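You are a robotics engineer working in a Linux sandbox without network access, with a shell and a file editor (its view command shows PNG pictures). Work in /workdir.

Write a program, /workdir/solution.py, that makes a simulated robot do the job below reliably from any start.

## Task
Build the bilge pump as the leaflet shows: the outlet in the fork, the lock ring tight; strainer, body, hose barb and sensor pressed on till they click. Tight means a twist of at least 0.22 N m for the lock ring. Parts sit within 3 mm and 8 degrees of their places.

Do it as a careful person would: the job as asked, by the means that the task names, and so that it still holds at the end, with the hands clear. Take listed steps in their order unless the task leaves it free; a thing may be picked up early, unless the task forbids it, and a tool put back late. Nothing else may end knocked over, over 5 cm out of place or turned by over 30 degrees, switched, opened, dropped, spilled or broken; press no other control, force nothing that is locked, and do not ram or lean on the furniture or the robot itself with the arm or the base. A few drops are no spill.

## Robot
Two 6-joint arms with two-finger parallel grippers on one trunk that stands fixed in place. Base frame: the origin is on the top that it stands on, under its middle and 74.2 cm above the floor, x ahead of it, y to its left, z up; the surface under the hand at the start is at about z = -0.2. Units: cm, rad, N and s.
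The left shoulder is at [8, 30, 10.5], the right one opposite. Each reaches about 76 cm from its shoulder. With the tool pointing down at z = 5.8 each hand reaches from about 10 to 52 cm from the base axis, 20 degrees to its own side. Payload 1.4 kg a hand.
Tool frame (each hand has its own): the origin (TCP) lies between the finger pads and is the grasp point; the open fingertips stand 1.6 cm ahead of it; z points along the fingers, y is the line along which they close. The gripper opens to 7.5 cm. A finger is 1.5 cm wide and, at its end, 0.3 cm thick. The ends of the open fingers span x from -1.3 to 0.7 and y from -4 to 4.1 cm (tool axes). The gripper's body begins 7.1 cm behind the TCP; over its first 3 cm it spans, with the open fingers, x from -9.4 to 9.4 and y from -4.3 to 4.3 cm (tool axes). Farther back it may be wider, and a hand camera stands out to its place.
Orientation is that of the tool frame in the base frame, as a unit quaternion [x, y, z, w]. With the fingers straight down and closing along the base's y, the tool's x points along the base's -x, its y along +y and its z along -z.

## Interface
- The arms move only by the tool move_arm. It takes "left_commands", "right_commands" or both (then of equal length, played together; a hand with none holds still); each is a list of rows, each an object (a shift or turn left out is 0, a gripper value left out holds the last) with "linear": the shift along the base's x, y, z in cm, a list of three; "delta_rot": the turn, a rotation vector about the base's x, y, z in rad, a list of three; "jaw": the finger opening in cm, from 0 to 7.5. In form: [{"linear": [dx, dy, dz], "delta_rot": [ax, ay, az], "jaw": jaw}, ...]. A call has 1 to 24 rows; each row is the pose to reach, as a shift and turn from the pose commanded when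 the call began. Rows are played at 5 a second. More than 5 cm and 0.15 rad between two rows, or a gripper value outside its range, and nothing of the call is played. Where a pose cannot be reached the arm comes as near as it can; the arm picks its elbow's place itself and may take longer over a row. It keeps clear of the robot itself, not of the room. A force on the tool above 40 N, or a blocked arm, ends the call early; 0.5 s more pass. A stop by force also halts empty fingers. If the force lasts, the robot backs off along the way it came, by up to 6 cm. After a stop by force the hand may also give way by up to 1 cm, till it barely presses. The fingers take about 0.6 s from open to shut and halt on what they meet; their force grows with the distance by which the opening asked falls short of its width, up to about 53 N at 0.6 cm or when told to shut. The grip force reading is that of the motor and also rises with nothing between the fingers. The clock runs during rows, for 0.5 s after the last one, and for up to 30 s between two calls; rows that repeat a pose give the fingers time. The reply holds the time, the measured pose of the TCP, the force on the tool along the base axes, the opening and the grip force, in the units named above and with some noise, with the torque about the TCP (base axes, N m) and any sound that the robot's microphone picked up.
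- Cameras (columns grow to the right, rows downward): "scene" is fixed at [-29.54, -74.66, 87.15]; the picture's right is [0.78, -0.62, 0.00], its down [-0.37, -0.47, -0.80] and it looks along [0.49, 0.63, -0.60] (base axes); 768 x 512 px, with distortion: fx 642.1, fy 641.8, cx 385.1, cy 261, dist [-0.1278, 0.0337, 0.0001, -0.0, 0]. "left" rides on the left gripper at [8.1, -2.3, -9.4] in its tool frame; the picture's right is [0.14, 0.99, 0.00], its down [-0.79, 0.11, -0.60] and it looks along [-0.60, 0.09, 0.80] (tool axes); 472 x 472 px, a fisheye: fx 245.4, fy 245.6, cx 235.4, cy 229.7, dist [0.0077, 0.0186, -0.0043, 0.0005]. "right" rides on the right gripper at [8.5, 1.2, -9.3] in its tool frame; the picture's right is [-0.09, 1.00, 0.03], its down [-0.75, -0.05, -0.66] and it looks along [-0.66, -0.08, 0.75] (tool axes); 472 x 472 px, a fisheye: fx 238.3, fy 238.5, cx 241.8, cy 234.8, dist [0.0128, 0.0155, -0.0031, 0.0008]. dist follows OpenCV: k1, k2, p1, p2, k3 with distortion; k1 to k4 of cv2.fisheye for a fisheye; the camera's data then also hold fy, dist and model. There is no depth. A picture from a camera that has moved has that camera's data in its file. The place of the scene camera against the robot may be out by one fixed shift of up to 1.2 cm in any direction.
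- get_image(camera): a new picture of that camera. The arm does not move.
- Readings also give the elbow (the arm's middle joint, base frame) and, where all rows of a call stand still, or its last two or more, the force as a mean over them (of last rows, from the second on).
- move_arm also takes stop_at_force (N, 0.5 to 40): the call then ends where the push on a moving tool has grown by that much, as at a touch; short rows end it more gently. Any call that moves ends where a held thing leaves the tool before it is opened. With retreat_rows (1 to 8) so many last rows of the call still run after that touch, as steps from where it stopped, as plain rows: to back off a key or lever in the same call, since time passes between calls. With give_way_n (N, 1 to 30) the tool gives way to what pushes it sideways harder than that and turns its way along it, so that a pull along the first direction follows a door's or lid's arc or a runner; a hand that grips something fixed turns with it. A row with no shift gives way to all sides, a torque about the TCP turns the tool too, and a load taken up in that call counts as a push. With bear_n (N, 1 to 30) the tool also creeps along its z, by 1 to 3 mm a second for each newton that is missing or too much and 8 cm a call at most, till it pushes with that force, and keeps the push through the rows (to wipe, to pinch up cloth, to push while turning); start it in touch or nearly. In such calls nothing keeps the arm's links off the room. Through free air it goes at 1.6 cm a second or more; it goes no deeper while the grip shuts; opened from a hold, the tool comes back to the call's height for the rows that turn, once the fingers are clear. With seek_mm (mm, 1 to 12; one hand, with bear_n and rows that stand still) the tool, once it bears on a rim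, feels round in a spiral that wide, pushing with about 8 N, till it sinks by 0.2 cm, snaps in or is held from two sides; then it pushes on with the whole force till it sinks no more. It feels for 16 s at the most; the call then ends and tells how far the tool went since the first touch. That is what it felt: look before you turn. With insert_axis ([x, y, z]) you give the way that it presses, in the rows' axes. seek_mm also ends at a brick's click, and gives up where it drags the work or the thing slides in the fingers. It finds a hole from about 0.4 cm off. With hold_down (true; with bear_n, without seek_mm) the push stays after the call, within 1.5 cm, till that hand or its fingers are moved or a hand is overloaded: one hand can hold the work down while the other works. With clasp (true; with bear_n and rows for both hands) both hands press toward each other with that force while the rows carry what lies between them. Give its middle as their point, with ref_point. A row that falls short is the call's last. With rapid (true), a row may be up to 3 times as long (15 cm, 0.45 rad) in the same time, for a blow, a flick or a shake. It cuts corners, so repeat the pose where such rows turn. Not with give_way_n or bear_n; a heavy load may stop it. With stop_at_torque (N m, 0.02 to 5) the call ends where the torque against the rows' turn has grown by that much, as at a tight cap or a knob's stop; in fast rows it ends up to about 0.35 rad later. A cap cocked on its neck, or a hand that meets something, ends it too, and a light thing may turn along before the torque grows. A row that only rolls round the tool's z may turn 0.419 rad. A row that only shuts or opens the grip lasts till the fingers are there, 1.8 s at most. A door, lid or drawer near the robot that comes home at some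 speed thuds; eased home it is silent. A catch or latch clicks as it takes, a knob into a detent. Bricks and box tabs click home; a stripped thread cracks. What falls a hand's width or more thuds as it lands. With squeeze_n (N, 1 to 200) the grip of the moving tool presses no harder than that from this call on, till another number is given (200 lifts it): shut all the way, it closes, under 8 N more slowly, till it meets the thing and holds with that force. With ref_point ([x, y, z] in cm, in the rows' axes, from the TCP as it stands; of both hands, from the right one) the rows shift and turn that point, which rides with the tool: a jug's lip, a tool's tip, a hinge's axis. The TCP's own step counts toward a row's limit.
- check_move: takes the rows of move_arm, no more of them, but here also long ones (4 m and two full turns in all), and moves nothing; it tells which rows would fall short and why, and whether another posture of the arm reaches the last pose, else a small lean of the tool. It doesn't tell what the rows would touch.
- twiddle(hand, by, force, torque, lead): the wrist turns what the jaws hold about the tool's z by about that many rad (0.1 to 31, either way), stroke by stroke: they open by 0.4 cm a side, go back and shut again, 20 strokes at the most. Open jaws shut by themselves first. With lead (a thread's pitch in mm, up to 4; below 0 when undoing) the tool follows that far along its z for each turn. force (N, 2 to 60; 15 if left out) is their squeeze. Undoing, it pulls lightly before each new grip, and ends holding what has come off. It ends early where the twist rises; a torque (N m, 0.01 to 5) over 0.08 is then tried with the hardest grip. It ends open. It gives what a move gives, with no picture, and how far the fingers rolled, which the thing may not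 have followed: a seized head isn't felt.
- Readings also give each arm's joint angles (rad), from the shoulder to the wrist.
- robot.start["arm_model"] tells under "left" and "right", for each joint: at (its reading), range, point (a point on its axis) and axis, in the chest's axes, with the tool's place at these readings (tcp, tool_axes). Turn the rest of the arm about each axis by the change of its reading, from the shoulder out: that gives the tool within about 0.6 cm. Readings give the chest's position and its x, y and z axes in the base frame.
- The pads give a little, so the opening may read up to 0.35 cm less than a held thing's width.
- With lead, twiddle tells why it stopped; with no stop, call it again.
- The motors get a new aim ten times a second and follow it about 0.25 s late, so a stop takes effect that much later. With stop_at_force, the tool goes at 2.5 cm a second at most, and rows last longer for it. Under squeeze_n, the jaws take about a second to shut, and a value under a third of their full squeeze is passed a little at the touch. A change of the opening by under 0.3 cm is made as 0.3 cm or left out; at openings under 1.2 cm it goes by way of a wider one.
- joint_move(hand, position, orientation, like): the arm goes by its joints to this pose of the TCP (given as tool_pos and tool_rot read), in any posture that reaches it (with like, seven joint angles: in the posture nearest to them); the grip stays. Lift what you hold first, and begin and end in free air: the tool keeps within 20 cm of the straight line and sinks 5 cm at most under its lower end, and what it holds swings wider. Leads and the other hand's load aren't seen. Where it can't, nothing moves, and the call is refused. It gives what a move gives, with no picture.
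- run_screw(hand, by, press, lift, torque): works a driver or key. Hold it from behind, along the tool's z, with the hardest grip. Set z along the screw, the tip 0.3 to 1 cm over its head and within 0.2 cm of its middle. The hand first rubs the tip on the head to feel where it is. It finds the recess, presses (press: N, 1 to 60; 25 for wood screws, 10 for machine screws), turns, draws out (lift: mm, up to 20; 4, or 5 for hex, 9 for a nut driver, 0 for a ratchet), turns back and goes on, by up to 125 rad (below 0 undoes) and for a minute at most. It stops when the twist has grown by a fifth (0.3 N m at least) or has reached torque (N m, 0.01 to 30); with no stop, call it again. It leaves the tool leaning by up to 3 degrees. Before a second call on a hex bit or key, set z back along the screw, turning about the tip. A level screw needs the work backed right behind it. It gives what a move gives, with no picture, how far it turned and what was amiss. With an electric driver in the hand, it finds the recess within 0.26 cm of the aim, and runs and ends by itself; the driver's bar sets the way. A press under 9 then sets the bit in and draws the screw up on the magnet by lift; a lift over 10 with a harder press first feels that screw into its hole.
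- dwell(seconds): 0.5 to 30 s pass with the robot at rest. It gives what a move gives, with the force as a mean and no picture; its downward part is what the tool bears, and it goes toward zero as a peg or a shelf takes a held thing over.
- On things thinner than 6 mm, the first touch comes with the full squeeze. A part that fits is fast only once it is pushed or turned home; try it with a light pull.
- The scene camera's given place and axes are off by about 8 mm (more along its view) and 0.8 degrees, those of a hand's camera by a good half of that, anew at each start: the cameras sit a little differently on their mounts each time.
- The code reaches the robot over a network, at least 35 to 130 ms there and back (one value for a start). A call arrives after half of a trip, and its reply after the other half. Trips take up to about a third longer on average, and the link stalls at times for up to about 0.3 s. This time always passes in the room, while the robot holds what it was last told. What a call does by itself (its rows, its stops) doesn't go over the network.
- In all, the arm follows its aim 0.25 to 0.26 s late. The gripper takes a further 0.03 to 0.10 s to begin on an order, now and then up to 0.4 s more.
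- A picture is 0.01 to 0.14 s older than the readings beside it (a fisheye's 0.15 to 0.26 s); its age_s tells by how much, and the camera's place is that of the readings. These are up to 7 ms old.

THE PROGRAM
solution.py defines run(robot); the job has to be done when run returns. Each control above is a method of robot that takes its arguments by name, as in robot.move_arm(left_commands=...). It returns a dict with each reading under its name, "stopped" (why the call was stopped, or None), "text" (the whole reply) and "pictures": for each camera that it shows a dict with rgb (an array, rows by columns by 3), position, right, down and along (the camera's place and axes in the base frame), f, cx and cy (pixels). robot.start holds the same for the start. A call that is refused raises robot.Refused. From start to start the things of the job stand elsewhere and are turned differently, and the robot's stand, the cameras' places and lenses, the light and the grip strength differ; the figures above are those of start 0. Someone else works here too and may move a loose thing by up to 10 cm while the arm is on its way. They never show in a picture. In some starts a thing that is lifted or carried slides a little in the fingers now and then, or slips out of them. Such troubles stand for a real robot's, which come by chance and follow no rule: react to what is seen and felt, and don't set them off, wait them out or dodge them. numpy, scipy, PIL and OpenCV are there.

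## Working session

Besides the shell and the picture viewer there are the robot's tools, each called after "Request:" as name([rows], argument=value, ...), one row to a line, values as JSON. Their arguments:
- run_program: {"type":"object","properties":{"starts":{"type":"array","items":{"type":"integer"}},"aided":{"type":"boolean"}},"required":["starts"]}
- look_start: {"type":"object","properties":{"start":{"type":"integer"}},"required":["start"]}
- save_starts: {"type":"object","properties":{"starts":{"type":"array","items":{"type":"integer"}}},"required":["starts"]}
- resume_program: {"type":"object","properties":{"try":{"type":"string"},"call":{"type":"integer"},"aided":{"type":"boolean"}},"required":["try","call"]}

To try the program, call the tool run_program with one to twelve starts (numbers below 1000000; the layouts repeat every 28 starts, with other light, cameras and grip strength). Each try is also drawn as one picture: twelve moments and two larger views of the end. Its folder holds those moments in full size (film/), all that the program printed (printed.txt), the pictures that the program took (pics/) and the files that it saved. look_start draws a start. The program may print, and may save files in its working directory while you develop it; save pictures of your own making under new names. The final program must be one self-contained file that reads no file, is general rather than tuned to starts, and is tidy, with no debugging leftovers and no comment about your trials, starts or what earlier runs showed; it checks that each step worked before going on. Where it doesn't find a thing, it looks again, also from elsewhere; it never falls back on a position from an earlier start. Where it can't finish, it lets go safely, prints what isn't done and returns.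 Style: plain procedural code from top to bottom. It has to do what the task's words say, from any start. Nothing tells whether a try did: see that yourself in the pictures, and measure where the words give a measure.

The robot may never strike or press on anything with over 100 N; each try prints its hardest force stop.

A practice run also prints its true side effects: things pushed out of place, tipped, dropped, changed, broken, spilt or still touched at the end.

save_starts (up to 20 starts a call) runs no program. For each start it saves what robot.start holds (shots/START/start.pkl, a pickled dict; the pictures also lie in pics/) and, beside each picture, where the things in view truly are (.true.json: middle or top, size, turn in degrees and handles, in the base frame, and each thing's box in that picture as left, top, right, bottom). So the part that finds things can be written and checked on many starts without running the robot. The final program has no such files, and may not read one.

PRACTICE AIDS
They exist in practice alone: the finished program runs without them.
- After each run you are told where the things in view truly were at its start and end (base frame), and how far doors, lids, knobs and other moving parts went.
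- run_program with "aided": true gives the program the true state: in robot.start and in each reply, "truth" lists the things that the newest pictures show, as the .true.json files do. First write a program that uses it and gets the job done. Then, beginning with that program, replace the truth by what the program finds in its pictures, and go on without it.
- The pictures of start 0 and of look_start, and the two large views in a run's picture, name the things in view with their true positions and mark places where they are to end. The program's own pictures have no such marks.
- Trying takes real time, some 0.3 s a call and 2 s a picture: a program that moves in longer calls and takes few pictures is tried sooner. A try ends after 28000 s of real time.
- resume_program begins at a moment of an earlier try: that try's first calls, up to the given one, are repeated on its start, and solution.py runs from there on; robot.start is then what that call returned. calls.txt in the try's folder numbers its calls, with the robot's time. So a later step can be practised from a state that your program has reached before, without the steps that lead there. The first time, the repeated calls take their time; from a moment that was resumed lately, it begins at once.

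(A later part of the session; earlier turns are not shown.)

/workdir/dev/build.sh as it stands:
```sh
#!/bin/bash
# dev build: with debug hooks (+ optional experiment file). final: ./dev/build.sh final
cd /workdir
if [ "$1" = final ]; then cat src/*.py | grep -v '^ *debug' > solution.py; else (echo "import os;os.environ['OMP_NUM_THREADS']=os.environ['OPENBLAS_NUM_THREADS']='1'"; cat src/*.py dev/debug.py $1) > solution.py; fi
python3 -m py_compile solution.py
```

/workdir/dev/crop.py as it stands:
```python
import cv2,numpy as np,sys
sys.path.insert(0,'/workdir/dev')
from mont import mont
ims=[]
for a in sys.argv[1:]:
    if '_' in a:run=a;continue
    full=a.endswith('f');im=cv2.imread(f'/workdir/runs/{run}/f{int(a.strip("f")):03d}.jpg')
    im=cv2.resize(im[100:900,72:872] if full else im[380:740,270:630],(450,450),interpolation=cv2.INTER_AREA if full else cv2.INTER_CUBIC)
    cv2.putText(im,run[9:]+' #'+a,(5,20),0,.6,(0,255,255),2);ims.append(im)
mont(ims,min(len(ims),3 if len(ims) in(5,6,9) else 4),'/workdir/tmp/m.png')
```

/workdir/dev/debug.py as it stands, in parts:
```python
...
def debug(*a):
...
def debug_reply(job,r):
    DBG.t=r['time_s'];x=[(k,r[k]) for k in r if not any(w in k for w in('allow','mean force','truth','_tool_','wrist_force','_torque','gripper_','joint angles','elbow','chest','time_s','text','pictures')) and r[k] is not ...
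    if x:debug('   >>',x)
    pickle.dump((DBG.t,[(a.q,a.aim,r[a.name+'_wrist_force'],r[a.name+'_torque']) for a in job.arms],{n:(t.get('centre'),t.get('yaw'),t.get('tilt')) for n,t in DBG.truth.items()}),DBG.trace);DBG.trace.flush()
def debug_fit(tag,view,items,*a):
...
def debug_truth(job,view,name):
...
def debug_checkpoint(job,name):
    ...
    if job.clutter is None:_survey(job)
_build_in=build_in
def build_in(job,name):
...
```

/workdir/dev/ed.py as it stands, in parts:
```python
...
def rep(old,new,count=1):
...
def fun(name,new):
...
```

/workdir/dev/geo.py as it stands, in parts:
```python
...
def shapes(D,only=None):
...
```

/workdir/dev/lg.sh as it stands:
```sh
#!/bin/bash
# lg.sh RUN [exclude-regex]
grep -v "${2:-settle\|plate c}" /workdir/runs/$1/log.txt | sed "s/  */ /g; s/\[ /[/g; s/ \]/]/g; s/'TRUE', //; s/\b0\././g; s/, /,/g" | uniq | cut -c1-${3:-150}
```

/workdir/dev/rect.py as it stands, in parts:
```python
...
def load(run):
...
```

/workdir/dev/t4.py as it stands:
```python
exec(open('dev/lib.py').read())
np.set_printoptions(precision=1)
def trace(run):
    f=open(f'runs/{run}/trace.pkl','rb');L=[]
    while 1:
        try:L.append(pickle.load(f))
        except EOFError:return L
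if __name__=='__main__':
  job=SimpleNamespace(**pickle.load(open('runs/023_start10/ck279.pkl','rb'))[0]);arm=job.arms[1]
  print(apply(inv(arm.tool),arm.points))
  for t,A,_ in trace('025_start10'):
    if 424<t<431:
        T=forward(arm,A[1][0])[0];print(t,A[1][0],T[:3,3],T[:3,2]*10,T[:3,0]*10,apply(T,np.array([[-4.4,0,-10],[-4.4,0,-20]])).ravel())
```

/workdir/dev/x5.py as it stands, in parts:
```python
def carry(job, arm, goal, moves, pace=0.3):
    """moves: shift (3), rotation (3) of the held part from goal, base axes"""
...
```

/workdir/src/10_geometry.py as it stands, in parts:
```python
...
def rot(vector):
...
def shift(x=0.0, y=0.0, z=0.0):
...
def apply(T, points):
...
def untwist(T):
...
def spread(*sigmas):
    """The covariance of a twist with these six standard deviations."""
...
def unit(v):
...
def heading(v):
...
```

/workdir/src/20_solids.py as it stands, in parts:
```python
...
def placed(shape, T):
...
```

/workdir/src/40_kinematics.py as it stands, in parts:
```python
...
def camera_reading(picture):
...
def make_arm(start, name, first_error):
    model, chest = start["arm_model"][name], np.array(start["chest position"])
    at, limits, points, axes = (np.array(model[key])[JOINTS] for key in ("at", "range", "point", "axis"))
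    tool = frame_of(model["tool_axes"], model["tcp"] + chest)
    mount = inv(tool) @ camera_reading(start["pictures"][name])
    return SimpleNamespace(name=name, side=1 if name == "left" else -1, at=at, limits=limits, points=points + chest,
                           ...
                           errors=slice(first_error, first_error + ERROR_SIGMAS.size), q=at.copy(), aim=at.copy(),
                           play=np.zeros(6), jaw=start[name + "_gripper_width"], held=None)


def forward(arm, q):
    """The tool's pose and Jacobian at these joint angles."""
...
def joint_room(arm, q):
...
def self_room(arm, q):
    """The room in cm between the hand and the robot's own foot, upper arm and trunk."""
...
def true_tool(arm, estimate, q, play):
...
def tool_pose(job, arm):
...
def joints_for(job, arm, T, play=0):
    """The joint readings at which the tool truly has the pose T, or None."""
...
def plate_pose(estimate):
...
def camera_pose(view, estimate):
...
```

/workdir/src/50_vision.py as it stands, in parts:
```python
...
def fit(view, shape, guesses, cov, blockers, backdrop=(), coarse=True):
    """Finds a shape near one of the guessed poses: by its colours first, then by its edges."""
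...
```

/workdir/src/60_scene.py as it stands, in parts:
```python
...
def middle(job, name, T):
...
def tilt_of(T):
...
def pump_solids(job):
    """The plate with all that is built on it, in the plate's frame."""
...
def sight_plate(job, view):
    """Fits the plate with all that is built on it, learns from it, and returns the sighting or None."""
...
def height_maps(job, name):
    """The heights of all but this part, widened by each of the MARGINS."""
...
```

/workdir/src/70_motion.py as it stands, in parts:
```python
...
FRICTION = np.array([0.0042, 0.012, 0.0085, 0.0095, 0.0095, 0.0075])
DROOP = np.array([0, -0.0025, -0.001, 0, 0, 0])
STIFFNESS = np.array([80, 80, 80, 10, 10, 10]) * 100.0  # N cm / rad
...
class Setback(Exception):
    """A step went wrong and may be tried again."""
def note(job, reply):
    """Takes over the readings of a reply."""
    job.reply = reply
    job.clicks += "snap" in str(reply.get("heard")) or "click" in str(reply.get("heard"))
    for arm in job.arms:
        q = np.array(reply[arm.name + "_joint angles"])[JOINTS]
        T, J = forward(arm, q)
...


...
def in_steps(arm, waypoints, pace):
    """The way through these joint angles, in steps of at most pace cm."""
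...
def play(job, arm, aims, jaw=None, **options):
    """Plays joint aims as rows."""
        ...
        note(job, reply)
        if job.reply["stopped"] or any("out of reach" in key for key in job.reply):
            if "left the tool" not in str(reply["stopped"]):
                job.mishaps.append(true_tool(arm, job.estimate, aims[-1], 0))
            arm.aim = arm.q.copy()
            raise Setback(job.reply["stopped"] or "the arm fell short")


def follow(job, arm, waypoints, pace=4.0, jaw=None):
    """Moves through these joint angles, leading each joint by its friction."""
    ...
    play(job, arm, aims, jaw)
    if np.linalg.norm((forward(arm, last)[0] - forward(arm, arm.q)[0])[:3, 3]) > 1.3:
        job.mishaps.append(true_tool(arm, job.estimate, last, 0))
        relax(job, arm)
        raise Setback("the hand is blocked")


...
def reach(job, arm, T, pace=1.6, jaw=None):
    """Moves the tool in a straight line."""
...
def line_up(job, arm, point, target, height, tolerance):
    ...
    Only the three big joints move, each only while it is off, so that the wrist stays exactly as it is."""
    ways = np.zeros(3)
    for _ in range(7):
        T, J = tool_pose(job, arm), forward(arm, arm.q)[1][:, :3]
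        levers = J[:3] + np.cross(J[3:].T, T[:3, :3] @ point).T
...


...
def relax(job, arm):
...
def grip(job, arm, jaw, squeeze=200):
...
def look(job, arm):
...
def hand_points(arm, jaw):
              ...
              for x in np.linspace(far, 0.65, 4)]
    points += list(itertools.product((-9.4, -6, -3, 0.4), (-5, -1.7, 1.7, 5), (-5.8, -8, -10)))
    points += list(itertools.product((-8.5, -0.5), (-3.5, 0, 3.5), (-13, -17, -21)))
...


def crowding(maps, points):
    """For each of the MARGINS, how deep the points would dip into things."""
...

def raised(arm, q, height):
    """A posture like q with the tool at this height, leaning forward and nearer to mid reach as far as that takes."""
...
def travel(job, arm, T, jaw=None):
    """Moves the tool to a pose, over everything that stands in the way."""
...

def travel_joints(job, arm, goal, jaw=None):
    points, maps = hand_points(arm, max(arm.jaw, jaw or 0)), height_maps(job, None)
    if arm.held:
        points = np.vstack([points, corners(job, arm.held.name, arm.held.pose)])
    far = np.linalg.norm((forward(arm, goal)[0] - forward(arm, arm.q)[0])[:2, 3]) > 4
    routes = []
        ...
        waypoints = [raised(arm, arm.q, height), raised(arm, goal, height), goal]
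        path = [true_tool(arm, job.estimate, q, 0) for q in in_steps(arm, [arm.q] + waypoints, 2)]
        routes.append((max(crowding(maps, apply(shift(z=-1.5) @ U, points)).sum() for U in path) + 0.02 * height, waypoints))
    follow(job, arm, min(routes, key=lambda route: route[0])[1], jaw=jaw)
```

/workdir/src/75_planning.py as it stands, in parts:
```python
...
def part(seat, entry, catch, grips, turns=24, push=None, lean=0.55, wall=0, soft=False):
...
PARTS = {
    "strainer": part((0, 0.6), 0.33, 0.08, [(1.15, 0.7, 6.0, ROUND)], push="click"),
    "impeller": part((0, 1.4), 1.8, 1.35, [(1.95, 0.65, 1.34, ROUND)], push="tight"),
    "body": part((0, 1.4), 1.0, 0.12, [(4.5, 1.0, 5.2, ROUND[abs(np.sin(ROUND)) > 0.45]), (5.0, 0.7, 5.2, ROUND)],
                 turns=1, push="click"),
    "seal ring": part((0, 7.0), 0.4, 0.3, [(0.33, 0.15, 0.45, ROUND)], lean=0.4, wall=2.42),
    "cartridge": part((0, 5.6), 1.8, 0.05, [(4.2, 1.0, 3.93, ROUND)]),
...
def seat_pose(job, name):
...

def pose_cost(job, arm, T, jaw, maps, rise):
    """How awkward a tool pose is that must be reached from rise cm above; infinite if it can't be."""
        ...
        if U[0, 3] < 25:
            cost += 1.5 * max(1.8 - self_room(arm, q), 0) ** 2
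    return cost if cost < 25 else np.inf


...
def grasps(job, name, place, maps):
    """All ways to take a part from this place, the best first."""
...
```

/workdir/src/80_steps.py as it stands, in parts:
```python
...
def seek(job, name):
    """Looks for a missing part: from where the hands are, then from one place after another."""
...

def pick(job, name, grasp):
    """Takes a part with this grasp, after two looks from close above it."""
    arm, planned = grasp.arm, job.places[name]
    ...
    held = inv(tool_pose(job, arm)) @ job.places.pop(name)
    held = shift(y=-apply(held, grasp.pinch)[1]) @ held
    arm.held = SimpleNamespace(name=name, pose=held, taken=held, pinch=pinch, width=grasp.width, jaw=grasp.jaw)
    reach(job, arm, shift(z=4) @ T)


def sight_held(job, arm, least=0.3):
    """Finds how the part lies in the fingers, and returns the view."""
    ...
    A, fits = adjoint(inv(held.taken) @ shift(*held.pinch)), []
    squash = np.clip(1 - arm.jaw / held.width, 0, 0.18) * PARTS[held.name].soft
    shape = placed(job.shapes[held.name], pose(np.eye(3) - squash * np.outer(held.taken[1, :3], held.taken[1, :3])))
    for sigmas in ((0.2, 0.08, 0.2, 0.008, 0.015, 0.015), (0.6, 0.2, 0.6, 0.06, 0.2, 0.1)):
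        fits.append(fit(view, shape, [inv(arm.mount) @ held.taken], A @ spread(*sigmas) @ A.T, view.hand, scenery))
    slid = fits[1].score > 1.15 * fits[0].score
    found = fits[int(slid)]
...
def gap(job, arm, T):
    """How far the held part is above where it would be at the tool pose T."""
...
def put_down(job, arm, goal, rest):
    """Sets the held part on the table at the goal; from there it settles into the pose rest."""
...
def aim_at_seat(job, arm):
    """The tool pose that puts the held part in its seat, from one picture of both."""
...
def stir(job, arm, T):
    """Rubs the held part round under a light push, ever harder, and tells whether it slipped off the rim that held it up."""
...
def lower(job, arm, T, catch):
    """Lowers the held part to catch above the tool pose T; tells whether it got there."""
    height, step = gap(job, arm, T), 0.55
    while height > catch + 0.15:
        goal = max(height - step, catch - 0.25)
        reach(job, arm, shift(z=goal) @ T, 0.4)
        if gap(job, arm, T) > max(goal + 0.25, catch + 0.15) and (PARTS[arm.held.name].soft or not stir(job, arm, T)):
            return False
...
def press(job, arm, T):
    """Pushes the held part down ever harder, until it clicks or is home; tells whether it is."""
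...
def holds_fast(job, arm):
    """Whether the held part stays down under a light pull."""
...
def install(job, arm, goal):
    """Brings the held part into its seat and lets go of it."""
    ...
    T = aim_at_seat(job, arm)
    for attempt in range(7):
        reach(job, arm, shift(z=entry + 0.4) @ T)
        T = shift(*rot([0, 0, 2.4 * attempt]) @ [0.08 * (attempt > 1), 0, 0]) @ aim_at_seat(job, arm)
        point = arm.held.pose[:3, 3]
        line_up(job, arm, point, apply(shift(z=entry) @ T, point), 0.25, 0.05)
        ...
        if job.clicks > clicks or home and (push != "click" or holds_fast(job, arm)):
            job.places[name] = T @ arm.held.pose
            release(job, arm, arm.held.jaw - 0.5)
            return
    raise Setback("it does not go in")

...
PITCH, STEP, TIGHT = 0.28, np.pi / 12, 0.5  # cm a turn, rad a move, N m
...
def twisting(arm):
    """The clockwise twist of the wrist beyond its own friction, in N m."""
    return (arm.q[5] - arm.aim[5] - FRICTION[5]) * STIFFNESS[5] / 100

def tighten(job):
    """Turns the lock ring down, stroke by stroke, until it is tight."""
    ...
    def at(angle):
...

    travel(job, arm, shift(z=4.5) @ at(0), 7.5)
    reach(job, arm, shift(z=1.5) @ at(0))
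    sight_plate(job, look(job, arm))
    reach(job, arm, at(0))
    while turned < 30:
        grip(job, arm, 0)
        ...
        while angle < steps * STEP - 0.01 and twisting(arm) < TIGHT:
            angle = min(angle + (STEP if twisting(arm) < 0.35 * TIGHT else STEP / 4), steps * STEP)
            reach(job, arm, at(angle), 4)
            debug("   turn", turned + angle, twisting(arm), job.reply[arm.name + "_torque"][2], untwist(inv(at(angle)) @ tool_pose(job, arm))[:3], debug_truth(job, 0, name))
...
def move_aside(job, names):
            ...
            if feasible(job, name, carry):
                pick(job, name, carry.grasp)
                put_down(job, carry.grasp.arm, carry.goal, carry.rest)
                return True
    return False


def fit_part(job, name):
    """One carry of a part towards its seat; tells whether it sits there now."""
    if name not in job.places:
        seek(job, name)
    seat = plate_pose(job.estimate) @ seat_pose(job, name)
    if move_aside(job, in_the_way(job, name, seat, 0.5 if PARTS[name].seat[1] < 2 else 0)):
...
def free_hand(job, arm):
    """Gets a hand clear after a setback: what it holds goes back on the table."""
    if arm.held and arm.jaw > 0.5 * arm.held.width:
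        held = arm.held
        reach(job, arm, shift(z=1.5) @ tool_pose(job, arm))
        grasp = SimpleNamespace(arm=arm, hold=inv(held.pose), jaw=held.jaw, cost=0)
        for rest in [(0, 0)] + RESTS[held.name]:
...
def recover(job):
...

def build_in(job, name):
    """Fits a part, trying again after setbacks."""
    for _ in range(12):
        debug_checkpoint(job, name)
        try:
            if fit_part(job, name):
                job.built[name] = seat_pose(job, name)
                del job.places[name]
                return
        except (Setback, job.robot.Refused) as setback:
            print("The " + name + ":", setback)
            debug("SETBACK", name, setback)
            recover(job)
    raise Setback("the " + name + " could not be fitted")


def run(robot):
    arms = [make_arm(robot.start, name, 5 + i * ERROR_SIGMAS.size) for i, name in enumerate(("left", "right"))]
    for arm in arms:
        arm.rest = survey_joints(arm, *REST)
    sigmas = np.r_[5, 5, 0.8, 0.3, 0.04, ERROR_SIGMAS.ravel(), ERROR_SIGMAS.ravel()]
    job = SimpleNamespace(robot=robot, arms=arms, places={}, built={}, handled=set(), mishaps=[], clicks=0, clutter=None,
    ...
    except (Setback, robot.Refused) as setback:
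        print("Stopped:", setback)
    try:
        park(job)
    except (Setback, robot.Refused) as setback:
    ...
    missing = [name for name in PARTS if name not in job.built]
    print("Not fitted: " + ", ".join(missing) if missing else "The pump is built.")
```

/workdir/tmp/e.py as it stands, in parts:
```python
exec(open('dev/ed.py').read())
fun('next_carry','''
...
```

```bash
cd /workdir && dev/lg.sh 028_start22 'find \|plate c' 150 | awk '/===== hose/{f=1} f' | head -24; grep -i "side effect\|pushed\|touched\|leant\|force" runs/028_start22/printed.txt | head; ls runs/028_start22 | grep -v '^f[0-9]\|^ck'
```

```text
480 ===== hose barb right 2.931 [23.774 -31.597 1.311] (array([29.84 ,18.322]),.1500000000000003)
485 #59 part hose barb c0.95 e0.82 n88 [.149 .215 .012] .25 1.78
488 #60 part hose barb c0.90 e0.83 n100 [.02 -.024 -.042] .213 1.776
491 settle [.001 .728 -.525]
492 settle [-.004 1.206 -.779]
493 settle [.082 2.08 -1.098]
494 settle [.241 3.327 -1.37]
495 >> [('stopped','stopped in row 2 (right hand): the force on the tool passed its limit at 48 N (the readings are from after the stop); the commande
495 SETBACK hose barb stopped in row 2 (right hand): the force on the tool passed its limit at 48 N (the readings are from after the stop); the comman
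496 >> [('stops so far','1,the hardest at 48 N')]
497 >> [('stops so far','1,the hardest at 48 N')]
498 >> [('stops so far','1,the hardest at 48 N')]
500 >> [('stops so far','1,the hardest at 48 N')]
502 >> [('stops so far','1,the hardest at 48 N')]
503 >> [('stops so far','1,the hardest at 48 N')]
504 >> [('stops so far','1,the hardest at 48 N')]
505 >> [('stops so far','1,the hardest at 48 N')]
505 CHECKPOINT 409 hose barb cpu 37
513 >> [('stops so far','1,the hardest at 48 N')]
513 ===== hose barb left 2.978 [23.943 -31.406 1.281] (array([34.4 ,24.521]),.1500000000000003)
519 >> [('stops so far','1,the hardest at 48 N')]
520 >> [('stops so far','1,the hardest at 48 N')]
520 #61 part hose barb c0.68 e0.84 n136 [-.061 .053 -.239] -.059 1.803
522 >> [('stops so far','1,the hardest at 48 N')]
The hose barb: stopped in row 2 (right hand): the force on the tool passed its limit at 48 N (the readings are from after the stop); the commanded pose is now the measured one
calls.txt
film
film.png
log.txt
pics
printed.txt
solution.py
trace.pkl
```

```bash
cd /workdir && OMP_NUM_THREADS=1 python3 dev/t10.py 028_start22 1 487 496 | tail -9;  OMP_NUM_THREADS=1 python3 dev/t9.py 028_start22 1 487 497; python3 dev/crop.py 028_start22 59f 60f; grep -A12 -n "495\.[0-9] s" runs/028_start22/calls.txt | head -3
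```

```text
487.7 [ 0.91  0.13  2.44  1.07  2.15 -0.78] [[9.3, -25.8, 36.7], [20.5, -11.3, 19.3], [20.5, -11.4, 10.9], [19.0, -16.4, 10.2]] [26.7 35.3 41.4]
489.1 [ 0.91  0.13  2.44  1.07  2.14 -0.78] [[9.3, -25.8, 36.7], [20.6, -11.4, 19.3], [20.6, -11.4, 11.0], [19.1, -16.4, 10.2]] [26.7 35.3 41.4]
490.1 [ 0.9   0.19  2.46  0.99  2.14 -0.78] [[10.3, -24.6, 36.4], [20.8, -11.4, 17.6], [20.7, -11.4, 9.3], [19.2, -16.4, 8.5]] [26.7 35.3 41.4]
491.1 [ 0.9   0.19  2.46  0.98  2.14 -0.79] [[10.3, -24.6, 36.4], [20.8, -11.4, 17.6], [20.8, -11.5, 9.2], [19.2, -16.5, 8.5]] [26.7 35.3 41.4]
492.0 [ 0.9   0.22  2.44  1.02  2.14 -0.79] [[10.8, -24.0, 36.3], [21.2, -10.8, 17.5], [21.0, -11.1, 9.1], [19.4, -16.2, 8.5]] [26.7 35.3 41.4]
492.8 [ 0.91  0.26  2.39  1.09  2.16 -0.77] [[11.5, -23.0, 36.0], [21.7, -9.8, 17.0], [21.1, -10.6, 8.7], [19.6, -15.6, 8.5]] [26.7 35.3 41.4]
493.9 [ 0.94  0.36  2.33  1.19  2.2  -0.74] [[12.7, -20.9, 35.2], [22.2, -8.0, 15.7], [21.0, -9.7, 7.6], [19.7, -14.9, 8.2]] [26.7 35.3 41.4]
494.9 [ 0.97  0.43  2.28  1.32  2.26 -0.7 ] [[13.4, -19.2, 34.4], [22.2, -6.4, 14.6], [20.3, -9.1, 6.9], [19.6, -14.2, 8.2]] [26.7 35.3 41.4]
495.8 [ 0.97  0.43  2.28  1.31  2.26 -0.7 ] [[13.4, -19.2, 34.4], [22.2, -6.4, 14.6], [20.3, -9.1, 6.8], [19.6, -14.1, 8.2]] [26.7 35.3 41.4]
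plate [32.8  6.2 -0.8]
487.7 [ 22.7 -27.8   3.8] [0.7, -0.2, 1.2] [-0.05, 0.03, -0.01] low [-9.4 -5.  -5.8] 2.3 wrist [ 18.1 -13.7  13.2] [ -4  10   7 -16   6  -8]
489.1 [ 22.7 -27.8   3.7] [-1.6, -3.3, -0.1] [0.01, -0.02, 0.06] low [-9.4 -5.  -5.8] 2.3 wrist [ 18.1 -13.7  13.2] [-10   8 -12 -13  -6  -8]
490.1 [ 22.8 -27.8   2.1] [-0.4, 0.0, 1.8] [-0.04, -0.02, -0.01] low [-9.4 -5.  -5.8] 0.6 wrist [ 18.3 -13.7  11.5] [-5  4  7 -9 -5 -3]
491.1 [ 22.8 -27.8   1.9] [0.1, -0.2, 8.4] [0.78, 0.5, -0.25] low [-9.4 -5.  -5.8] 0.6 wrist [ 18.4 -13.7  11.4] [ -2  23  14 -30  -3   0]
492.0 [ 22.9 -27.7   2.3] [-4.4, -1.1, 10.2] [1.18, -0.03, 0.4] low [-9.4 -5.  -5.8] 0.5 wrist [ 18.6 -13.3  11.4] [ -3  36   3 -38  -4   0]
492.8 [ 23.  -27.5   2.9] [-4.5, 1.4, 19.0] [2.29, 0.03, 0.42] low [-9.4 -5.  -5.8] 0.4 wrist [ 18.9 -12.6  11.2] [-10  61  23 -65 -16 -12]
493.9 [ 23.3 -27.3   4. ] [-6.9, 9.7, 28.9] [3.82, 0.1, 0.64] low [-9.4 -5.  -5.8] -0.1 wrist [ 19.  -11.5  10.5] [ -26   86   47 -107  -40  -35]
494.9 [ 23.8 -26.8   5.8] [1.3, 0.4, -0.2] [-0.13, -0.1, 0.08] low [-9.4 -5.  -5.8] 0.2 wrist [ 18.7 -10.6  10.1] [ -16  225   27 -127  -67  -42]
495.8 [ 23.8 -26.8   5.7] [0.2, -0.2, 3.9] [0.42, -0.03, -0.13] low [-9.4 -5.  -5.8] 0.2 wrist [ 18.7 -10.6  10.1] [-1  1 -1  6  1  2]
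[-0.3 -0.2  1.9  1.3  1.6  0. ] [ 3.5 -3.9  8.5 -9.1 -3.5  2.1  2.1 -8.5 -4.8]
401:401 495.8 s move_arm
402-402 497.0 s move_arm
403-403 498.2 s move_arm
```

```bash
cd /workdir && sed -n 394,402p runs/028_start22/calls.txt; cat > solution.py <<'E'
import numpy as np,cv2
def run(robot):
    r=robot.dwell(seconds=.5)
    p=robot.get_image(camera='scene')['pictures']['scene']
    cv2.imwrite('s.png',p['rgb'][...,::-1])
    def show(tag,r):print(tag,r['time_s'],r['right_tool_pos'],r['right_tool_rot'],r['right_joint angles'],r['stopped'])
    show('a',r)
    r=robot.move_arm(right_commands=[{'linear':[0,0,3]},{'linear':[0,0,6]}]);show('up',r)
    for d in ([0,0,0],[0,0,2],[1,0,1]):
        pos=(np.array(r['right_tool_pos'])+d).tolist();print('goal',pos)
        r=robot.joint_move(hand='right',position=pos,orientation=r['right_tool_rot'],like=r['right_joint angles']);show('jm',r)
        P=[]
        for s in (1,-1):
            robot.move_arm(right_commands=[{'linear':[2*s,2*s,2*s],'delta_rot':[.06*s,.06*s,.06*s]}]*2)
            r=robot.move_arm(right_commands=[{'linear':[-2*s,-2*s,-2*s],'delta_rot':[-.06*s,-.06*s,-.06*s]}]*2);P.append(r['right_tool_pos']+r['right_tool_rot'])
        print('mean',np.mean(P,0).round(3))
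E
```

```text
394 489.1 s move_arm
395 490.1 s move_arm
396 491.1 s move_arm
397 492.0 s move_arm
398 492.8 s move_arm
399 493.9 s move_arm
400 494.9 s move_arm
401 495.8 s move_arm
402 497.0 s move_arm
```

Request:
resume_program(try="028_start22", call=397)

```text
start 22: the program ran to its end; ended at 509 s after 18 calls; force stops 0; side effects: none; picture: runs/029_start22/film.png
truly, at the start (base frame, cm): impeller middle [25.6, 21.2, 0.5], turned 84.0 degrees; seal ring middle [15.5, -3.3, -0.5], turned -153.0 degrees; motor cartridge middle [24.9, -6.1, 2.4], turned 64.0 degrees; non-return insert middle [42.0, 0.5, 0.4], turned 124.0 degrees; strainer base middle [43.0, 8.6, 0.5], turned 119.0 degrees; pump body middle [44.0, 22.3, 2.2], turned 147.0 degrees; lock ring middle [32.0, -18.7, 0.2], turned 80.0 degrees; hose barb middle [23.1, -29.3, 0.6], turned 108.0 degrees; water level sensor middle [15.3, 15.8, 1.0], turned 8.0 degrees; red plug middle [35.8, -31.6, 0.0], turned -38.0 degrees; red plug middle [40.9, -46.1, 0.0], turned -41.0 degrees; red lead middle [30.8, -46.0, -0.5]; leaflet middle [66.3, -10.1, 12.0], turned -88.0 degrees; blue plug middle [38.2, -61.1, 0.0], turned -35.0 degrees
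truly, at the end (base frame, cm): impeller middle [32.4, 6.4, 1.9], turned 57.0 degrees; motor cartridge middle [32.5, 6.4, 7.9], turned 78.0 degrees; non-return insert middle [32.7, 0.9, 5.7], turned 70.0 degrees; strainer base middle [32.4, 6.4, 1.1], turned 92.0 degrees; pump body middle [32.5, 4.4, 3.6], turned -87.0 degrees; lock ring middle [32.4, 6.4, 6.5], turned -145.0 degrees; hose barb middle [23.1, -29.3, 0.6], turned 108.0 degrees; red plug middle [35.8, -31.6, 0.0], turned -38.0 degrees; red lead middle [30.8, -46.0, -0.5]; red plug middle [40.9, -46.1, 0.0], turned -41.0 degrees; blue plug middle [38.2, -61.1, 0.0], turned -35.0 degrees
a 493.1 [22.43, -28.02, 2.06] [0.74, -0.561, 0.285, 0.238] [0.899, 0.216, 0.0, 2.436, 1.021, 2.142, -0.787] None
up 494.2 [22.34, -28.11, 6.98] [0.74, -0.558, 0.287, 0.242] [0.901, 0.073, 0.0, 2.354, 1.258, 2.143, -0.785] None
goal [22.34, -28.11, 6.98]
jm 495.1 [22.35, -28.14, 6.97] [0.74, -0.558, 0.287, 0.244] [0.899, 0.075, 0.0, 2.356, 1.257, 2.145, -0.785] None
mean [ 22.44  -28.035   6.815   0.741  -0.558   0.286   0.242]
goal [22.51, -28.02, 8.73]
jm 500.0 [22.47, -28.18, 8.41] [0.74, -0.553, 0.291, 0.25] [0.901, 0.056, 0.0, 2.323, 1.326, 2.154, -0.785] None
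mean [ 22.475 -27.905   8.67    0.74   -0.554   0.291   0.246]
goal [23.35, -27.95, 9.56]
jm 504.9 [23.15, -27.97, 9.18] [0.738, -0.555, 0.292, 0.249] [0.88, 0.058, 0.0, 2.285, 1.351, 2.166, -0.799] None
mean [ 23.175 -28.13    9.215   0.739  -0.552   0.296   0.249]
```

```bash
cd /workdir && python3 -c "
import cv2
im=cv2.imread('runs/029_start22/s.png');cv2.imwrite('tmp/m.png',cv2.resize(im[150:400,300:620],None,fx=3.5,fy=3.5,interpolation=cv2.INTER_CUBIC))"
```

```text
(no output)
```

View /workdir/tmp/m.png

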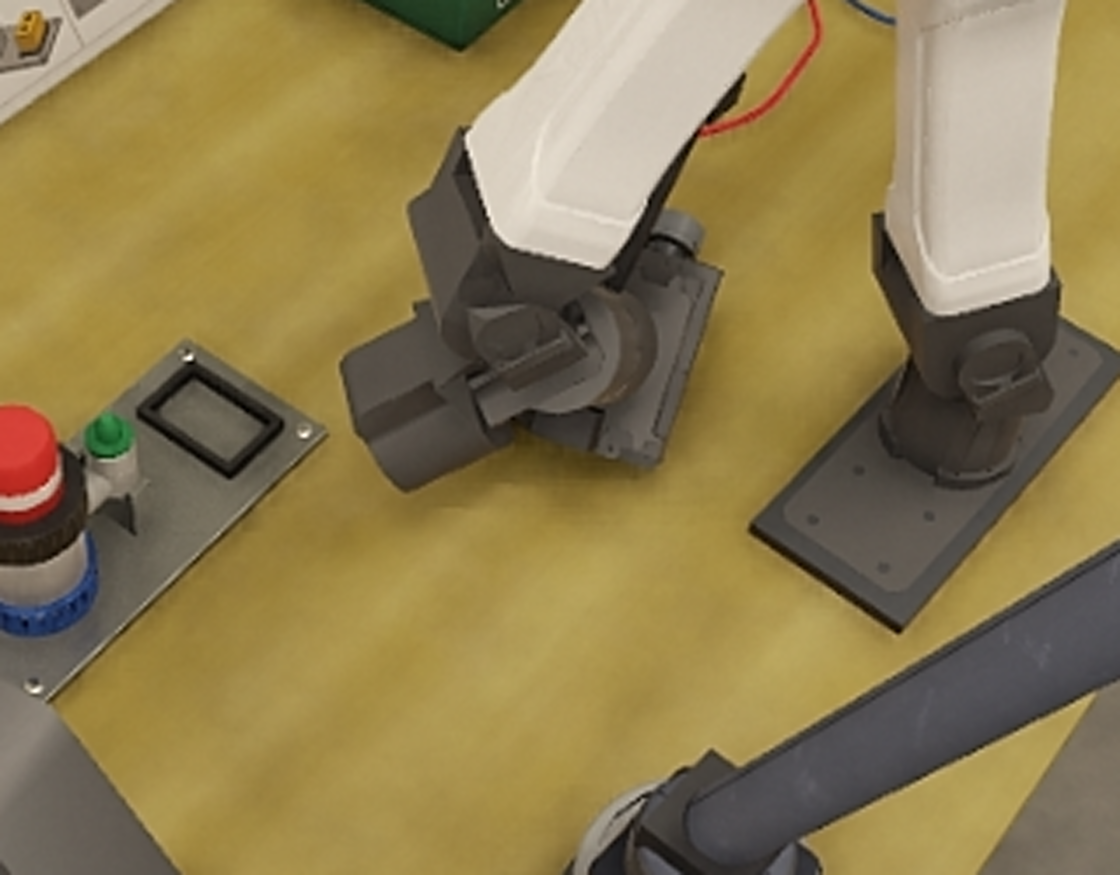

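```bash
cd /workdir && cat > dev/t11.py <<'E'
__name__='x';exec(open('dev/t4.py').read())
import json
def jobat(run,t):
    return SimpleNamespace(**max((d for d in (pickle.load(open(f,'rb'))[0] for f in glob.glob(f'runs/{run}/ck*.pkl')) if d['reply']['time_s']<t),key=lambda d:d['reply']['time_s']))
job=jobat('028_start22',490);arm=job.arms[1];q=np.array([0.899, 0.216, 2.436, 1.021, 2.142, -0.787])
c=pickle.load(open('shots/22/start.pkl','rb'))['pictures']['scene'];E=camera_reading(c)
im=cv2.imread('runs/029_start22/s.png');z=5;im=cv2.resize(im[160:310,370:530],None,fx=z,fy=z,interpolation=cv2.INTER_CUBIC)
def pr(P):
    X=apply(inv(E),np.array(P,float));return ((cv2.projectPoints(X,np.zeros(3),np.zeros(3),np.array([[c['f'],0,c['cx']],[0,c['fy'],c['cy']],[0,0,1.]]),np.array(c['dist'],float))[0][:,0]-[370,160]+.5)*z).astype(int)
def box(T,x,y,zz,col):
    P=np.array(list(itertools.product(x,y,zz)));p=pr(apply(T,P))
    for i in range(8):
        for b in (1,2,4):cv2.line(im,tuple(p[i].tolist()),tuple(p[i^b].tolist()),col,1,cv2.LINE_AA)
T=true_tool(arm,job.estimate,q,0);T5=true_tool(arm,job.estimate,q*[1,1,1,1,1,0],0);T4=true_tool(arm,job.estimate,np.r_[q[:4],1.57,0],0)
box(T,(-9.4,.4),(-5,5),(-5.8,-10),(0,0,255));box(T4,(-14,-8.35),(-3,3),(-13.6,-19.6),(255,0,0));box(T5,(-7.4,-1.4),(-3,3),(-13.1,-20),(0,255,0))
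for P in (apply(T4,np.array([[-4.4,0,-24]])),[T[:3,3]],[job.estimate[:3]]):cv2.circle(im,tuple(pr(P)[0].tolist()),5,(0,255,255),-1)
cv2.imwrite('tmp/m.png',im);print(T,T4)
E
OMP_NUM_THREADS=1 python3 dev/t11.py
```

```text
[[  0.2  -1.    0.2  22.9]
 [ -0.7  -0.3  -0.7 -27.7]
 [  0.7   0.   -0.7   2.3]
 [  0.    0.    0.    1. ]] [[ -0.5  -0.8  -0.3  11.7]
 [ -0.7   0.6  -0.4 -23.3]
 [  0.5  -0.   -0.9  -1.1]
 [  0.    0.    0.    1. ]]
```

View /workdir/tmp/m.png

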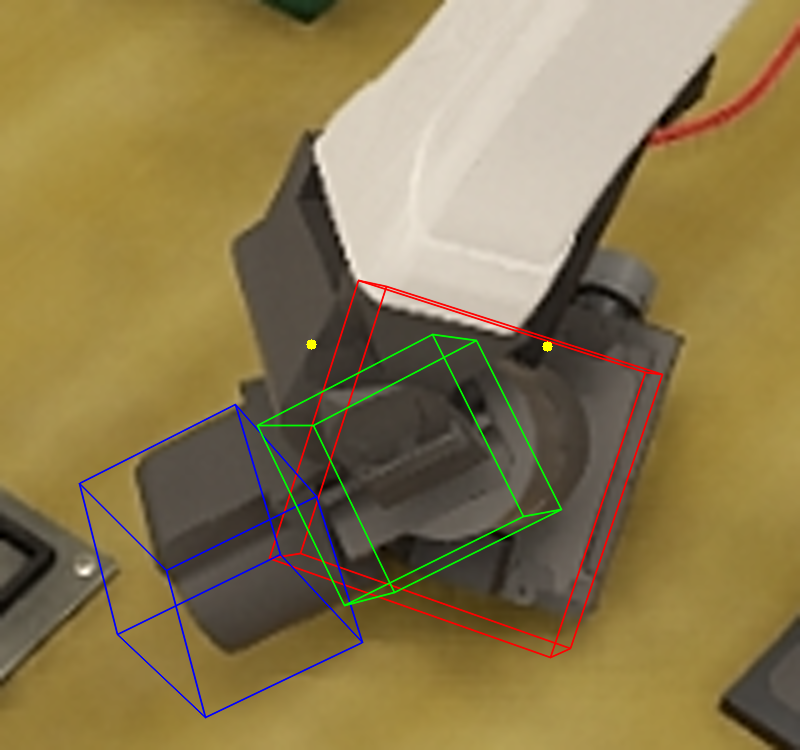

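```bash
cd /workdir
python3 - <<'E'
exec(open('dev/ed.py').read())
rep('''    job.clicks += "snap" in str(reply.get("heard")) or "click" in str(reply.get("heard"))
''','''    heard = str(reply.get("heard"))
    job.clicks += heard.count("snap") + heard.count("click") - heard.count("pop")
''')
rep('''            arm.aim = arm.q.copy()
            raise Setback(job.reply["stopped"] or "the arm fell short")''','''            arm.aim, arm.adrift = arm.q.copy(), True
            raise Setback(reply["stopped"] or "the arm fell short")''')
rep('''        if job.reply["stopped"] or any("out of reach" in key for key in job.reply):''','''        if reply["stopped"] or any("out of reach" in key for key in reply):''')
rep('''def follow(job, arm, waypoints, pace=4.0, jaw=None):''','''def blocked(job, arm, q):
    """Stops pushing against what keeps the arm from these joint angles, and gives up the step."""
    job.mishaps.append(true_tool(arm, job.estimate, q, 0))
    relax(job, arm)
    raise Setback("the arm is blocked")


def find_aim(job, arm):
    """Finds where the joints are aimed after a stop, as the middle of a small move to and fro."""
    aim, lags = arm.aim, []
    for way in (1, -1):
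        play(job, arm, [aim + way * np.array([1, -1, 1, -1, 1, 1]) * (2 * FRICTION + 0.005)] * 2)
        lags.append(arm.aim - arm.q - DROOP)
    debug("find_aim", np.mean(lags, 0))
    arm.aim, arm.adrift = arm.aim - np.mean(lags, 0), False


def follow(job, arm, waypoints, pace=4.0, jaw=None):''')
rep('''    if np.linalg.norm((forward(arm, last)[0] - forward(arm, arm.q)[0])[:3, 3]) > 1.3:
        job.mishaps.append(true_tool(arm, job.estimate, last, 0))
        relax(job, arm)
        raise Setback("the hand is blocked")''','''    short = np.linalg.norm((forward(arm, last)[0] - forward(arm, arm.q)[0])[:3, 3])
    if short > 1.3 or any("leant on" in key for key in job.reply):
        blocked(job, arm, last)''')
rep('''    ways = np.zeros(3)
    for _ in range(7):
        T, J''','''    ways, wrist = np.zeros(3), arm.q[3:]
    for _ in range(7):
        if np.abs(arm.q[3:] - wrist).max() > 0.025:
            blocked(job, arm, arm.q)
        T, J''')
rep('''    points += list(itertools.product((-9.4, -6, -3, 0.4), (-5, -1.7, 1.7, 5), (-5.8, -8, -10)))''','''    points += list(itertools.product((-9.6, -6, -3, 0.4), (-5, -1.7, 1.7, 5), (-5.1, -7.5, -10)))''')
rep('''def crowding(maps, points):''','''def wrist_points(job, arm, q):
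    """Points on the motor that stands out behind the wrist, in the base frame."""
    points = list(itertools.product((-14.5, -11.5, -8.5), (-3.3, 0, 3.3), (-13, -16.5, -20)))
    return apply(true_tool(arm, job.estimate, np.r_[q[:4], np.pi / 2, 0], 0), np.array(points))


def crowding(maps, points):''')
rep('''            cost += 1.5 * max(1.8 - self_room(arm, q), 0) ** 2
''','''            cost += 1.5 * max(1.8 - self_room(arm, q), 0) ** 2
    cost += crowding(maps, wrist_points(job, arm, q)) @ [20, 4, 1, 0.5]
''')
rep('''def travel_joints(job, arm, goal, jaw=None):
''','''def travel_joints(job, arm, goal, jaw=None):
    if arm.adrift:
        play(job, arm, [raised(arm, arm.q, 16)])
        find_aim(job, arm)
''')
rep('''        path = [true_tool(arm, job.estimate, q, 0) for q in in_steps(arm, [arm.q] + waypoints, 2)]
        routes.append((max(crowding(maps, apply(shift(z=-1.5) @ U, points)).sum() for U in path) + 0.02 * height, waypoints))
    follow(job, arm, min(routes, key=lambda route: route[0])[1], jaw=jaw)
''','''        swept = [np.vstack([apply(true_tool(arm, job.estimate, q, 0), points), wrist_points(job, arm, q)])
                 for q in in_steps(arm, [arm.q] + waypoints, 2)]
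        routes.append((crowding(maps, np.vstack(swept) - [0, 0, 1.5]).sum() + 0.02 * height, waypoints))
    follow(job, arm, min(routes, key=lambda route: route[0])[1], jaw=jaw)
    arm.adrift = (np.abs(arm.aim - arm.q - DROOP) > FRICTION + 0.015).any()
''')
rep('''play=np.zeros(6), jaw=start[name + "_gripper_width"], held=None)''','''play=np.zeros(6), jaw=start[name + "_gripper_width"], held=None, adrift=False)''')
rep('''    return (arm.q[5] - arm.aim[5] - FRICTION[5]) * STIFFNESS[5] / 100''','''    return (arm.side * (arm.q[5] - arm.aim[5]) - FRICTION[5]) * STIFFNESS[5] / 100''')
rep('''"seal ring": part((0, 7.0), 0.4, 0.3,''','''"seal ring": part((0, 7.0), 0.62, 0.5,''')
rep('''def pose_cost(job, arm, T, jaw, maps, rise):''','''def off_seat(job, name, place):
    """The shift from the middle of a part in its seat to its middle at this place."""
    return middle(job, name, place - plate_pose(job.estimate) @ seat_pose(job, name))


def pose_cost(job, arm, T, jaw, maps, rise):''')
# in-hand fit of soft parts
rep('''    squash = np.clip(1 - arm.jaw / held.width, 0, 0.18) * PARTS[held.name].soft''','''    squash = np.clip(0.985 - arm.jaw / held.width, 0, 0.18) * PARTS[held.name].soft''')
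rep('''        fits.append(fit(view, shape, [inv(arm.mount) @ held.taken], A @ spread(*sigmas) @ A.T, view.hand, scenery))
''','''        cov = A @ spread(*sigmas) @ A.T
        if squash:  # its size in the picture tells little about its distance
            ray = np.r_[unit((inv(held.taken) @ arm.mount)[:3, 3]), 0, 0, 0]
            cov = inv(inv(cov) + np.outer(ray, ray) / (0.2 * sigmas[0]) ** 2)
        fits.append(fit(view, shape, [inv(arm.mount) @ held.taken], cov, view.hand, scenery))
''')
rep('''    reach(job, arm, shift(z=4) @ T)


def sight_held''','''    return lift(job, arm)


def sight_held''')
rep('''    """Takes a part with this grasp, after two looks from close above it."""''','''    """Takes a part with this grasp, after two looks from close above it; tells whether it came up."""''')
fun('release','''
def draw_up(job, arm, height):
    """Raises the tool by this much, or as far as the arm can."""
    T = tool_pose(job, arm)
    for rise in np.arange(height, 0, -1):
        if joint_room(arm, joints_for(job, arm, shift(z=rise) @ T)) > 0.025:
            reach(job, arm, shift(z=rise) @ T)
            break


def release(job, arm, jaw):
    """Opens the fingers this far and draws them up."""
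    relax(job, arm)
    grip(job, arm, jaw)
    arm.held = None
    draw_up(job, arm, 3)


def lift(job, arm):
    """Lifts the held part and tells whether it came up. One that sits fast on the pump is pressed home and let go."""
    name, T = arm.held.name, tool_pose(job, arm)
    offset = off_seat(job, name, T @ arm.held.pose)
    if np.linalg.norm(offset) > 2 or not holds_fast(job, arm):
        draw_up(job, arm, 4)
        return True
    if PARTS[name].push:
        press(job, arm, shift(z=-offset[2]) @ T)
    job.places[name] = tool_pose(job, arm) @ arm.held.pose
    release(job, arm, arm.held.jaw - 0.5)
    return False
''')
rep('''        if gap(job, arm, T) > max(goal + 0.25, catch + 0.15) and (PARTS[arm.held.name].soft or not stir(job, arm, T)):''','''        if gap(job, arm, T) > max(goal + 0.25, catch + 0.15) and (rubber or not stir(job, arm, T)):''')
rep('''    height, step = gap(job, arm, T), 0.55
    while''','''    height, step, rubber = gap(job, arm, T), 0.55, PARTS[arm.held.name].soft or PARTS[arm.held.name].wall
    while''')
rep('''    for attempt in range(7):
        reach(job, arm, shift(z=entry + 0.4) @ T)
        T = shift(*rot([0, 0, 2.4 * attempt]) @ [0.08 * (attempt > 1), 0, 0]) @ aim_at_seat(job, arm)
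''','''    for ahead, aside in ((0, 0), (0, 0), (0.12, 0), (-0.12, 0), (0, 0.11), (0, -0.11), (0.22, 0), (-0.22, 0)):
        reach(job, arm, shift(z=entry + 0.4) @ T)
        T = aim_at_seat(job, arm)
        T = shift(*rot([0, 0, heading((T - T @ arm.mount)[:, 3])]) @ [ahead, aside, 0]) @ T
''')
fun('seated','''
def seated(job, arm, name, tilt=0.12):
    """Whether a picture shows the part in its seat, tilted by no more than this."""
    view = look(job, arm)
    plate = sight_plate(job, view)
    plate = plate.pose if plate else inv(camera_pose(view, job.estimate)) @ plate_pose(job.estimate)
    seat, scenery = plate @ seat_pose(job, name), placed(pump_solids(job), plate)
    found = fit(view, job.shapes[name], [seat], spread(0.3, 0.3, 0.3, 0.03, 0.03, 0.01), view.hand, scenery)
    error = inv(seat) @ found.pose
    debug_fit("seated " + name, view, [(job.shapes[name], found)], untwist(error), debug_truth(job, view, name))
    job.places[name] = camera_pose(view, job.estimate) @ found.pose
    return found.score > 0.12 and np.linalg.norm(middle(job, name, found.pose - seat)) < 0.3 and tilt_of(error) < tilt


def straddle(job, name, grasp, above):
    """Brings the open fingers round a part that is this far above its seat."""
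    hold = shift(z=above) @ seat_pose(job, name) @ grasp.hold
    travel(job, grasp.arm, shift(z=4.5) @ plate_pose(job.estimate) @ hold, grasp.jaw + 0.6)
    reach(job, grasp.arm, shift(z=2) @ plate_pose(job.estimate) @ hold)
    sight_plate(job, look(job, grasp.arm))
    reach(job, grasp.arm, plate_pose(job.estimate) @ hold)


def centre_ring(job, arm):
    """Closes the fingers lightly on the body, from one side after another, till the seal ring lies flat round its lip."""
    body = plate_pose(job.estimate) @ shift(z=0.7) @ seat_pose(job, "body")
    options, lines = grasps(job, "body", body, height_maps(job, "seal ring")), []
    for attempt in range(6 if options else 0):
        grasp = min(options, key=lambda option: option.cost + 2 * (option.arm is not arm)
                    + sum(8 * 0.25 ** age * (option.hold[:3, 1] @ line) ** 2 for age, line in enumerate(lines)))
        arm, lines = grasp.arm, [grasp.hold[:3, 1]] + lines
        straddle(job, "body", grasp, 0.7)
        grip(job, arm, 0, 10)
        debug("   centre", heading(grasp.hold[:, 1]), arm.jaw, debug_truth(job, 0, "seal ring"))
        release(job, arm, 7.5)
        if attempt and seated(job, arm, "seal ring", 0.045):
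            break
    return arm
''')
rep('''    travel(job, arm, shift(z=4.5) @ at(0), 7.5)
    reach(job, arm, shift(z=1.5) @ at(0))
    sight_plate(job, look(job, arm))
    reach(job, arm, at(0))
''','''    straddle(job, name, grasp, top - 0.1)
''')
rep('''            angle = min(angle + (STEP if twisting(arm) < 0.35 * TIGHT else STEP / 4), steps * STEP)
''','''            pace = 0.25 if twisting(arm) > 0.35 * TIGHT else 0.5 if turned + angle > 9 else 1
            angle = min(angle + pace * STEP, steps * STEP)
''')
rep('''                pick(job, name, carry.grasp)
                put_down(job, carry.grasp.arm, carry.goal, carry.rest)
                return True''','''                if pick(job, name, carry.grasp):
                    put_down(job, carry.grasp.arm, carry.goal, carry.rest)
                return True''')
rep('''def fit_part(job, name):
    """One carry of a part towards its seat; tells whether it sits there now."""
    if name not in job.places:
        seek(job, name)
''','''def finish(job, arm, name):
    """Does what is left to do with a part that has been let go on its seat, and checks that it sits there."""
    if name == "seal ring":
        arm = centre_ring(job, arm)
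    if name == "lock ring":
        arm = tighten(job)
    clicked = PARTS[name].push == "click" and job.clicks > clicks_due(job)
    if not (seated(job, arm, name) or clicked):
        raise Setback("it does not sit as it should")
    return True


def fit_part(job, name):
    """One carry of a part towards its seat; tells whether it sits there now."""
    if name not in job.places:
        seek(job, name)
    if name == "seal ring" and np.linalg.norm(off_seat(job, name, job.places[name])[:2]) < 0.35:
        return finish(job, job.arms[0], name)
''')
rep('''    pick(job, name, carry.grasp)
    if carry.rest is not None:
        put_down(job, arm, carry.goal, carry.rest)
        return False
    install(job, arm, carry.goal)
    if name == "lock ring":
        arm = tighten(job)
    if not seated(job, arm, name):
        raise Setback("it does not sit as it should")
    return True
''','''    if pick(job, name, carry.grasp):
        if carry.rest is not None:
            put_down(job, arm, carry.goal, carry.rest)
            return False
        install(job, arm, carry.goal)
    return finish(job, arm, name)


def clicks_due(job):
    return sum(PARTS[name].push == "click" for name in job.built)


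def press_again(job):
    """Presses on what is built for as long as a click is missing."""
    stack = [name for name in ("strainer", "body", "cartridge", "lock ring") if name in job.built]
    for name in stack[-1:] * 2 + [name for name in ("hose barb", "sensor") if name in job.built]:
        seat = plate_pose(job.estimate) @ seat_pose(job, name)
        for grasp in grasps(job, name, seat, height_maps(job, name))[:1] if job.clicks < clicks_due(job) else ():
            straddle(job, name, grasp, 0)
            grip(job, grasp.arm, 0)
            press(job, grasp.arm, tool_pose(job, grasp.arm), inv(grasp.hold)[:3, 3])
            release(job, grasp.arm, grasp.jaw)
''')
rep('''    if arm.held and arm.jaw > 0.5 * arm.held.width:
        held = arm.held
        reach(job, arm, shift(z=1.5) @ tool_pose(job, arm))
''','''    held = arm.held
    if held and arm.jaw > 0.5 * held.width and lift(job, arm):
''')
E
sed -n '/^def press(/,/^def install/p' src/80_steps.py
```

```text
def press(job, arm, T):
    """Pushes the held part down ever harder, until it clicks or is home; tells whether it is."""
    point, clicks = arm.held.pose[:3, 3], job.clicks
    start, push = shift(z=-gap(job, arm, T)) @ tool_pose(job, arm), PARTS[arm.held.name].push
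    for force in (9, 15, 19, 23, 26, 29, 32):
        play(job, arm, [pushing(arm, posture(job, arm, shift(z=max(gap(job, arm, T), -0.4)) @ start), point, (0, 0, -force))] * 2)
        if job.clicks > clicks or push == "tight" and gap(job, arm, T) < -0.1:
            break
    follow(job, arm, [posture(job, arm, shift(z=max(gap(job, arm, T), 0)) @ start)])
    return gap(job, arm, T) < 0.2


def holds_fast(job, arm):
    """Whether the held part stays down under a light pull."""
    T = tool_pose(job, arm)
    reach(job, arm, shift(z=0.7) @ T)
    return gap(job, arm, T) < 0.35


def install(job, arm, goal):
```

```bash
cd /workdir && python3 - <<'E'
exec(open('dev/ed.py').read())
rep('''            press(job, grasp.arm, tool_pose(job, grasp.arm), inv(grasp.hold)[:3, 3])
''','''            grasp.arm.held = holding(name, grasp, inv(grasp.hold))
            press(job, grasp.arm, tool_pose(job, grasp.arm))
''')
rep('''    held = shift(y=-apply(held, grasp.pinch)[1]) @ held
    arm.held = SimpleNamespace(name=name, pose=held, taken=held, pinch=pinch, width=grasp.width, jaw=grasp.jaw)
''','''    arm.held = holding(name, grasp, shift(y=-apply(held, grasp.pinch)[1]) @ held)
''')
rep('''def pick(job, name, grasp):''','''def holding(name, grasp, T):
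    """What is known of a part that has the pose T in the tool's frame."""
    return SimpleNamespace(name=name, pose=T, taken=T, pinch=apply(T, grasp.pinch), width=grasp.width, jaw=grasp.jaw)


def pick(job, name, grasp):''')
rep('''            job.places[name] = T @ arm.held.pose
            release(job, arm, arm.held.jaw - 0.5)
            return
    raise Setback("it does not go in")''','''            job.places[name], job.clicks = T @ arm.held.pose, max(job.clicks, clicks + (push == "click"))
            release(job, arm, arm.held.jaw - 0.5)
            return
    raise Setback("it does not go in")''')
fun('build_in','''
def build_in(job, name):
    """Fits a part, trying again after setbacks unless the same one keeps coming."""
    setbacks = []
    for _ in range(14):
        debug_checkpoint(job, name)
        try:
            press_again(job)
            if fit_part(job, name):
                job.built[name] = seat_pose(job, name)
                del job.places[name]
                return
        except (Setback, job.robot.Refused) as setback:
            print("The " + name + ":", setback)
            debug("SETBACK", name, setback)
            recover(job)
            setbacks.append(str(setback))
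            if setbacks.count(str(setback)) > 3:
                break
    raise Setback("the " + name + " could not be fitted")
''')
rep('''            build_in(job, name)
    except''','''            build_in(job, name)
        press_again(job)
    except''')
rep('''    print("Not fitted: " + ", ".join(missing) if missing else "The pump is built.")''','''    if missing:
        print("Not fitted:", ", ".join(missing))
    if job.clicks < clicks_due(job):
        print("A part has popped off and has not clicked home again.")
    elif not missing:
        print("The pump is built.")''')
rep('''        print("Stopped:", setback)
''','''        print("Stopped:", setback)
        recover(job)
''')
E
sed -i "s/'allow','mean force'/'stops so far','allow','mean force'/" dev/debug.py; dev/build.sh
```

```text
(no output)
```

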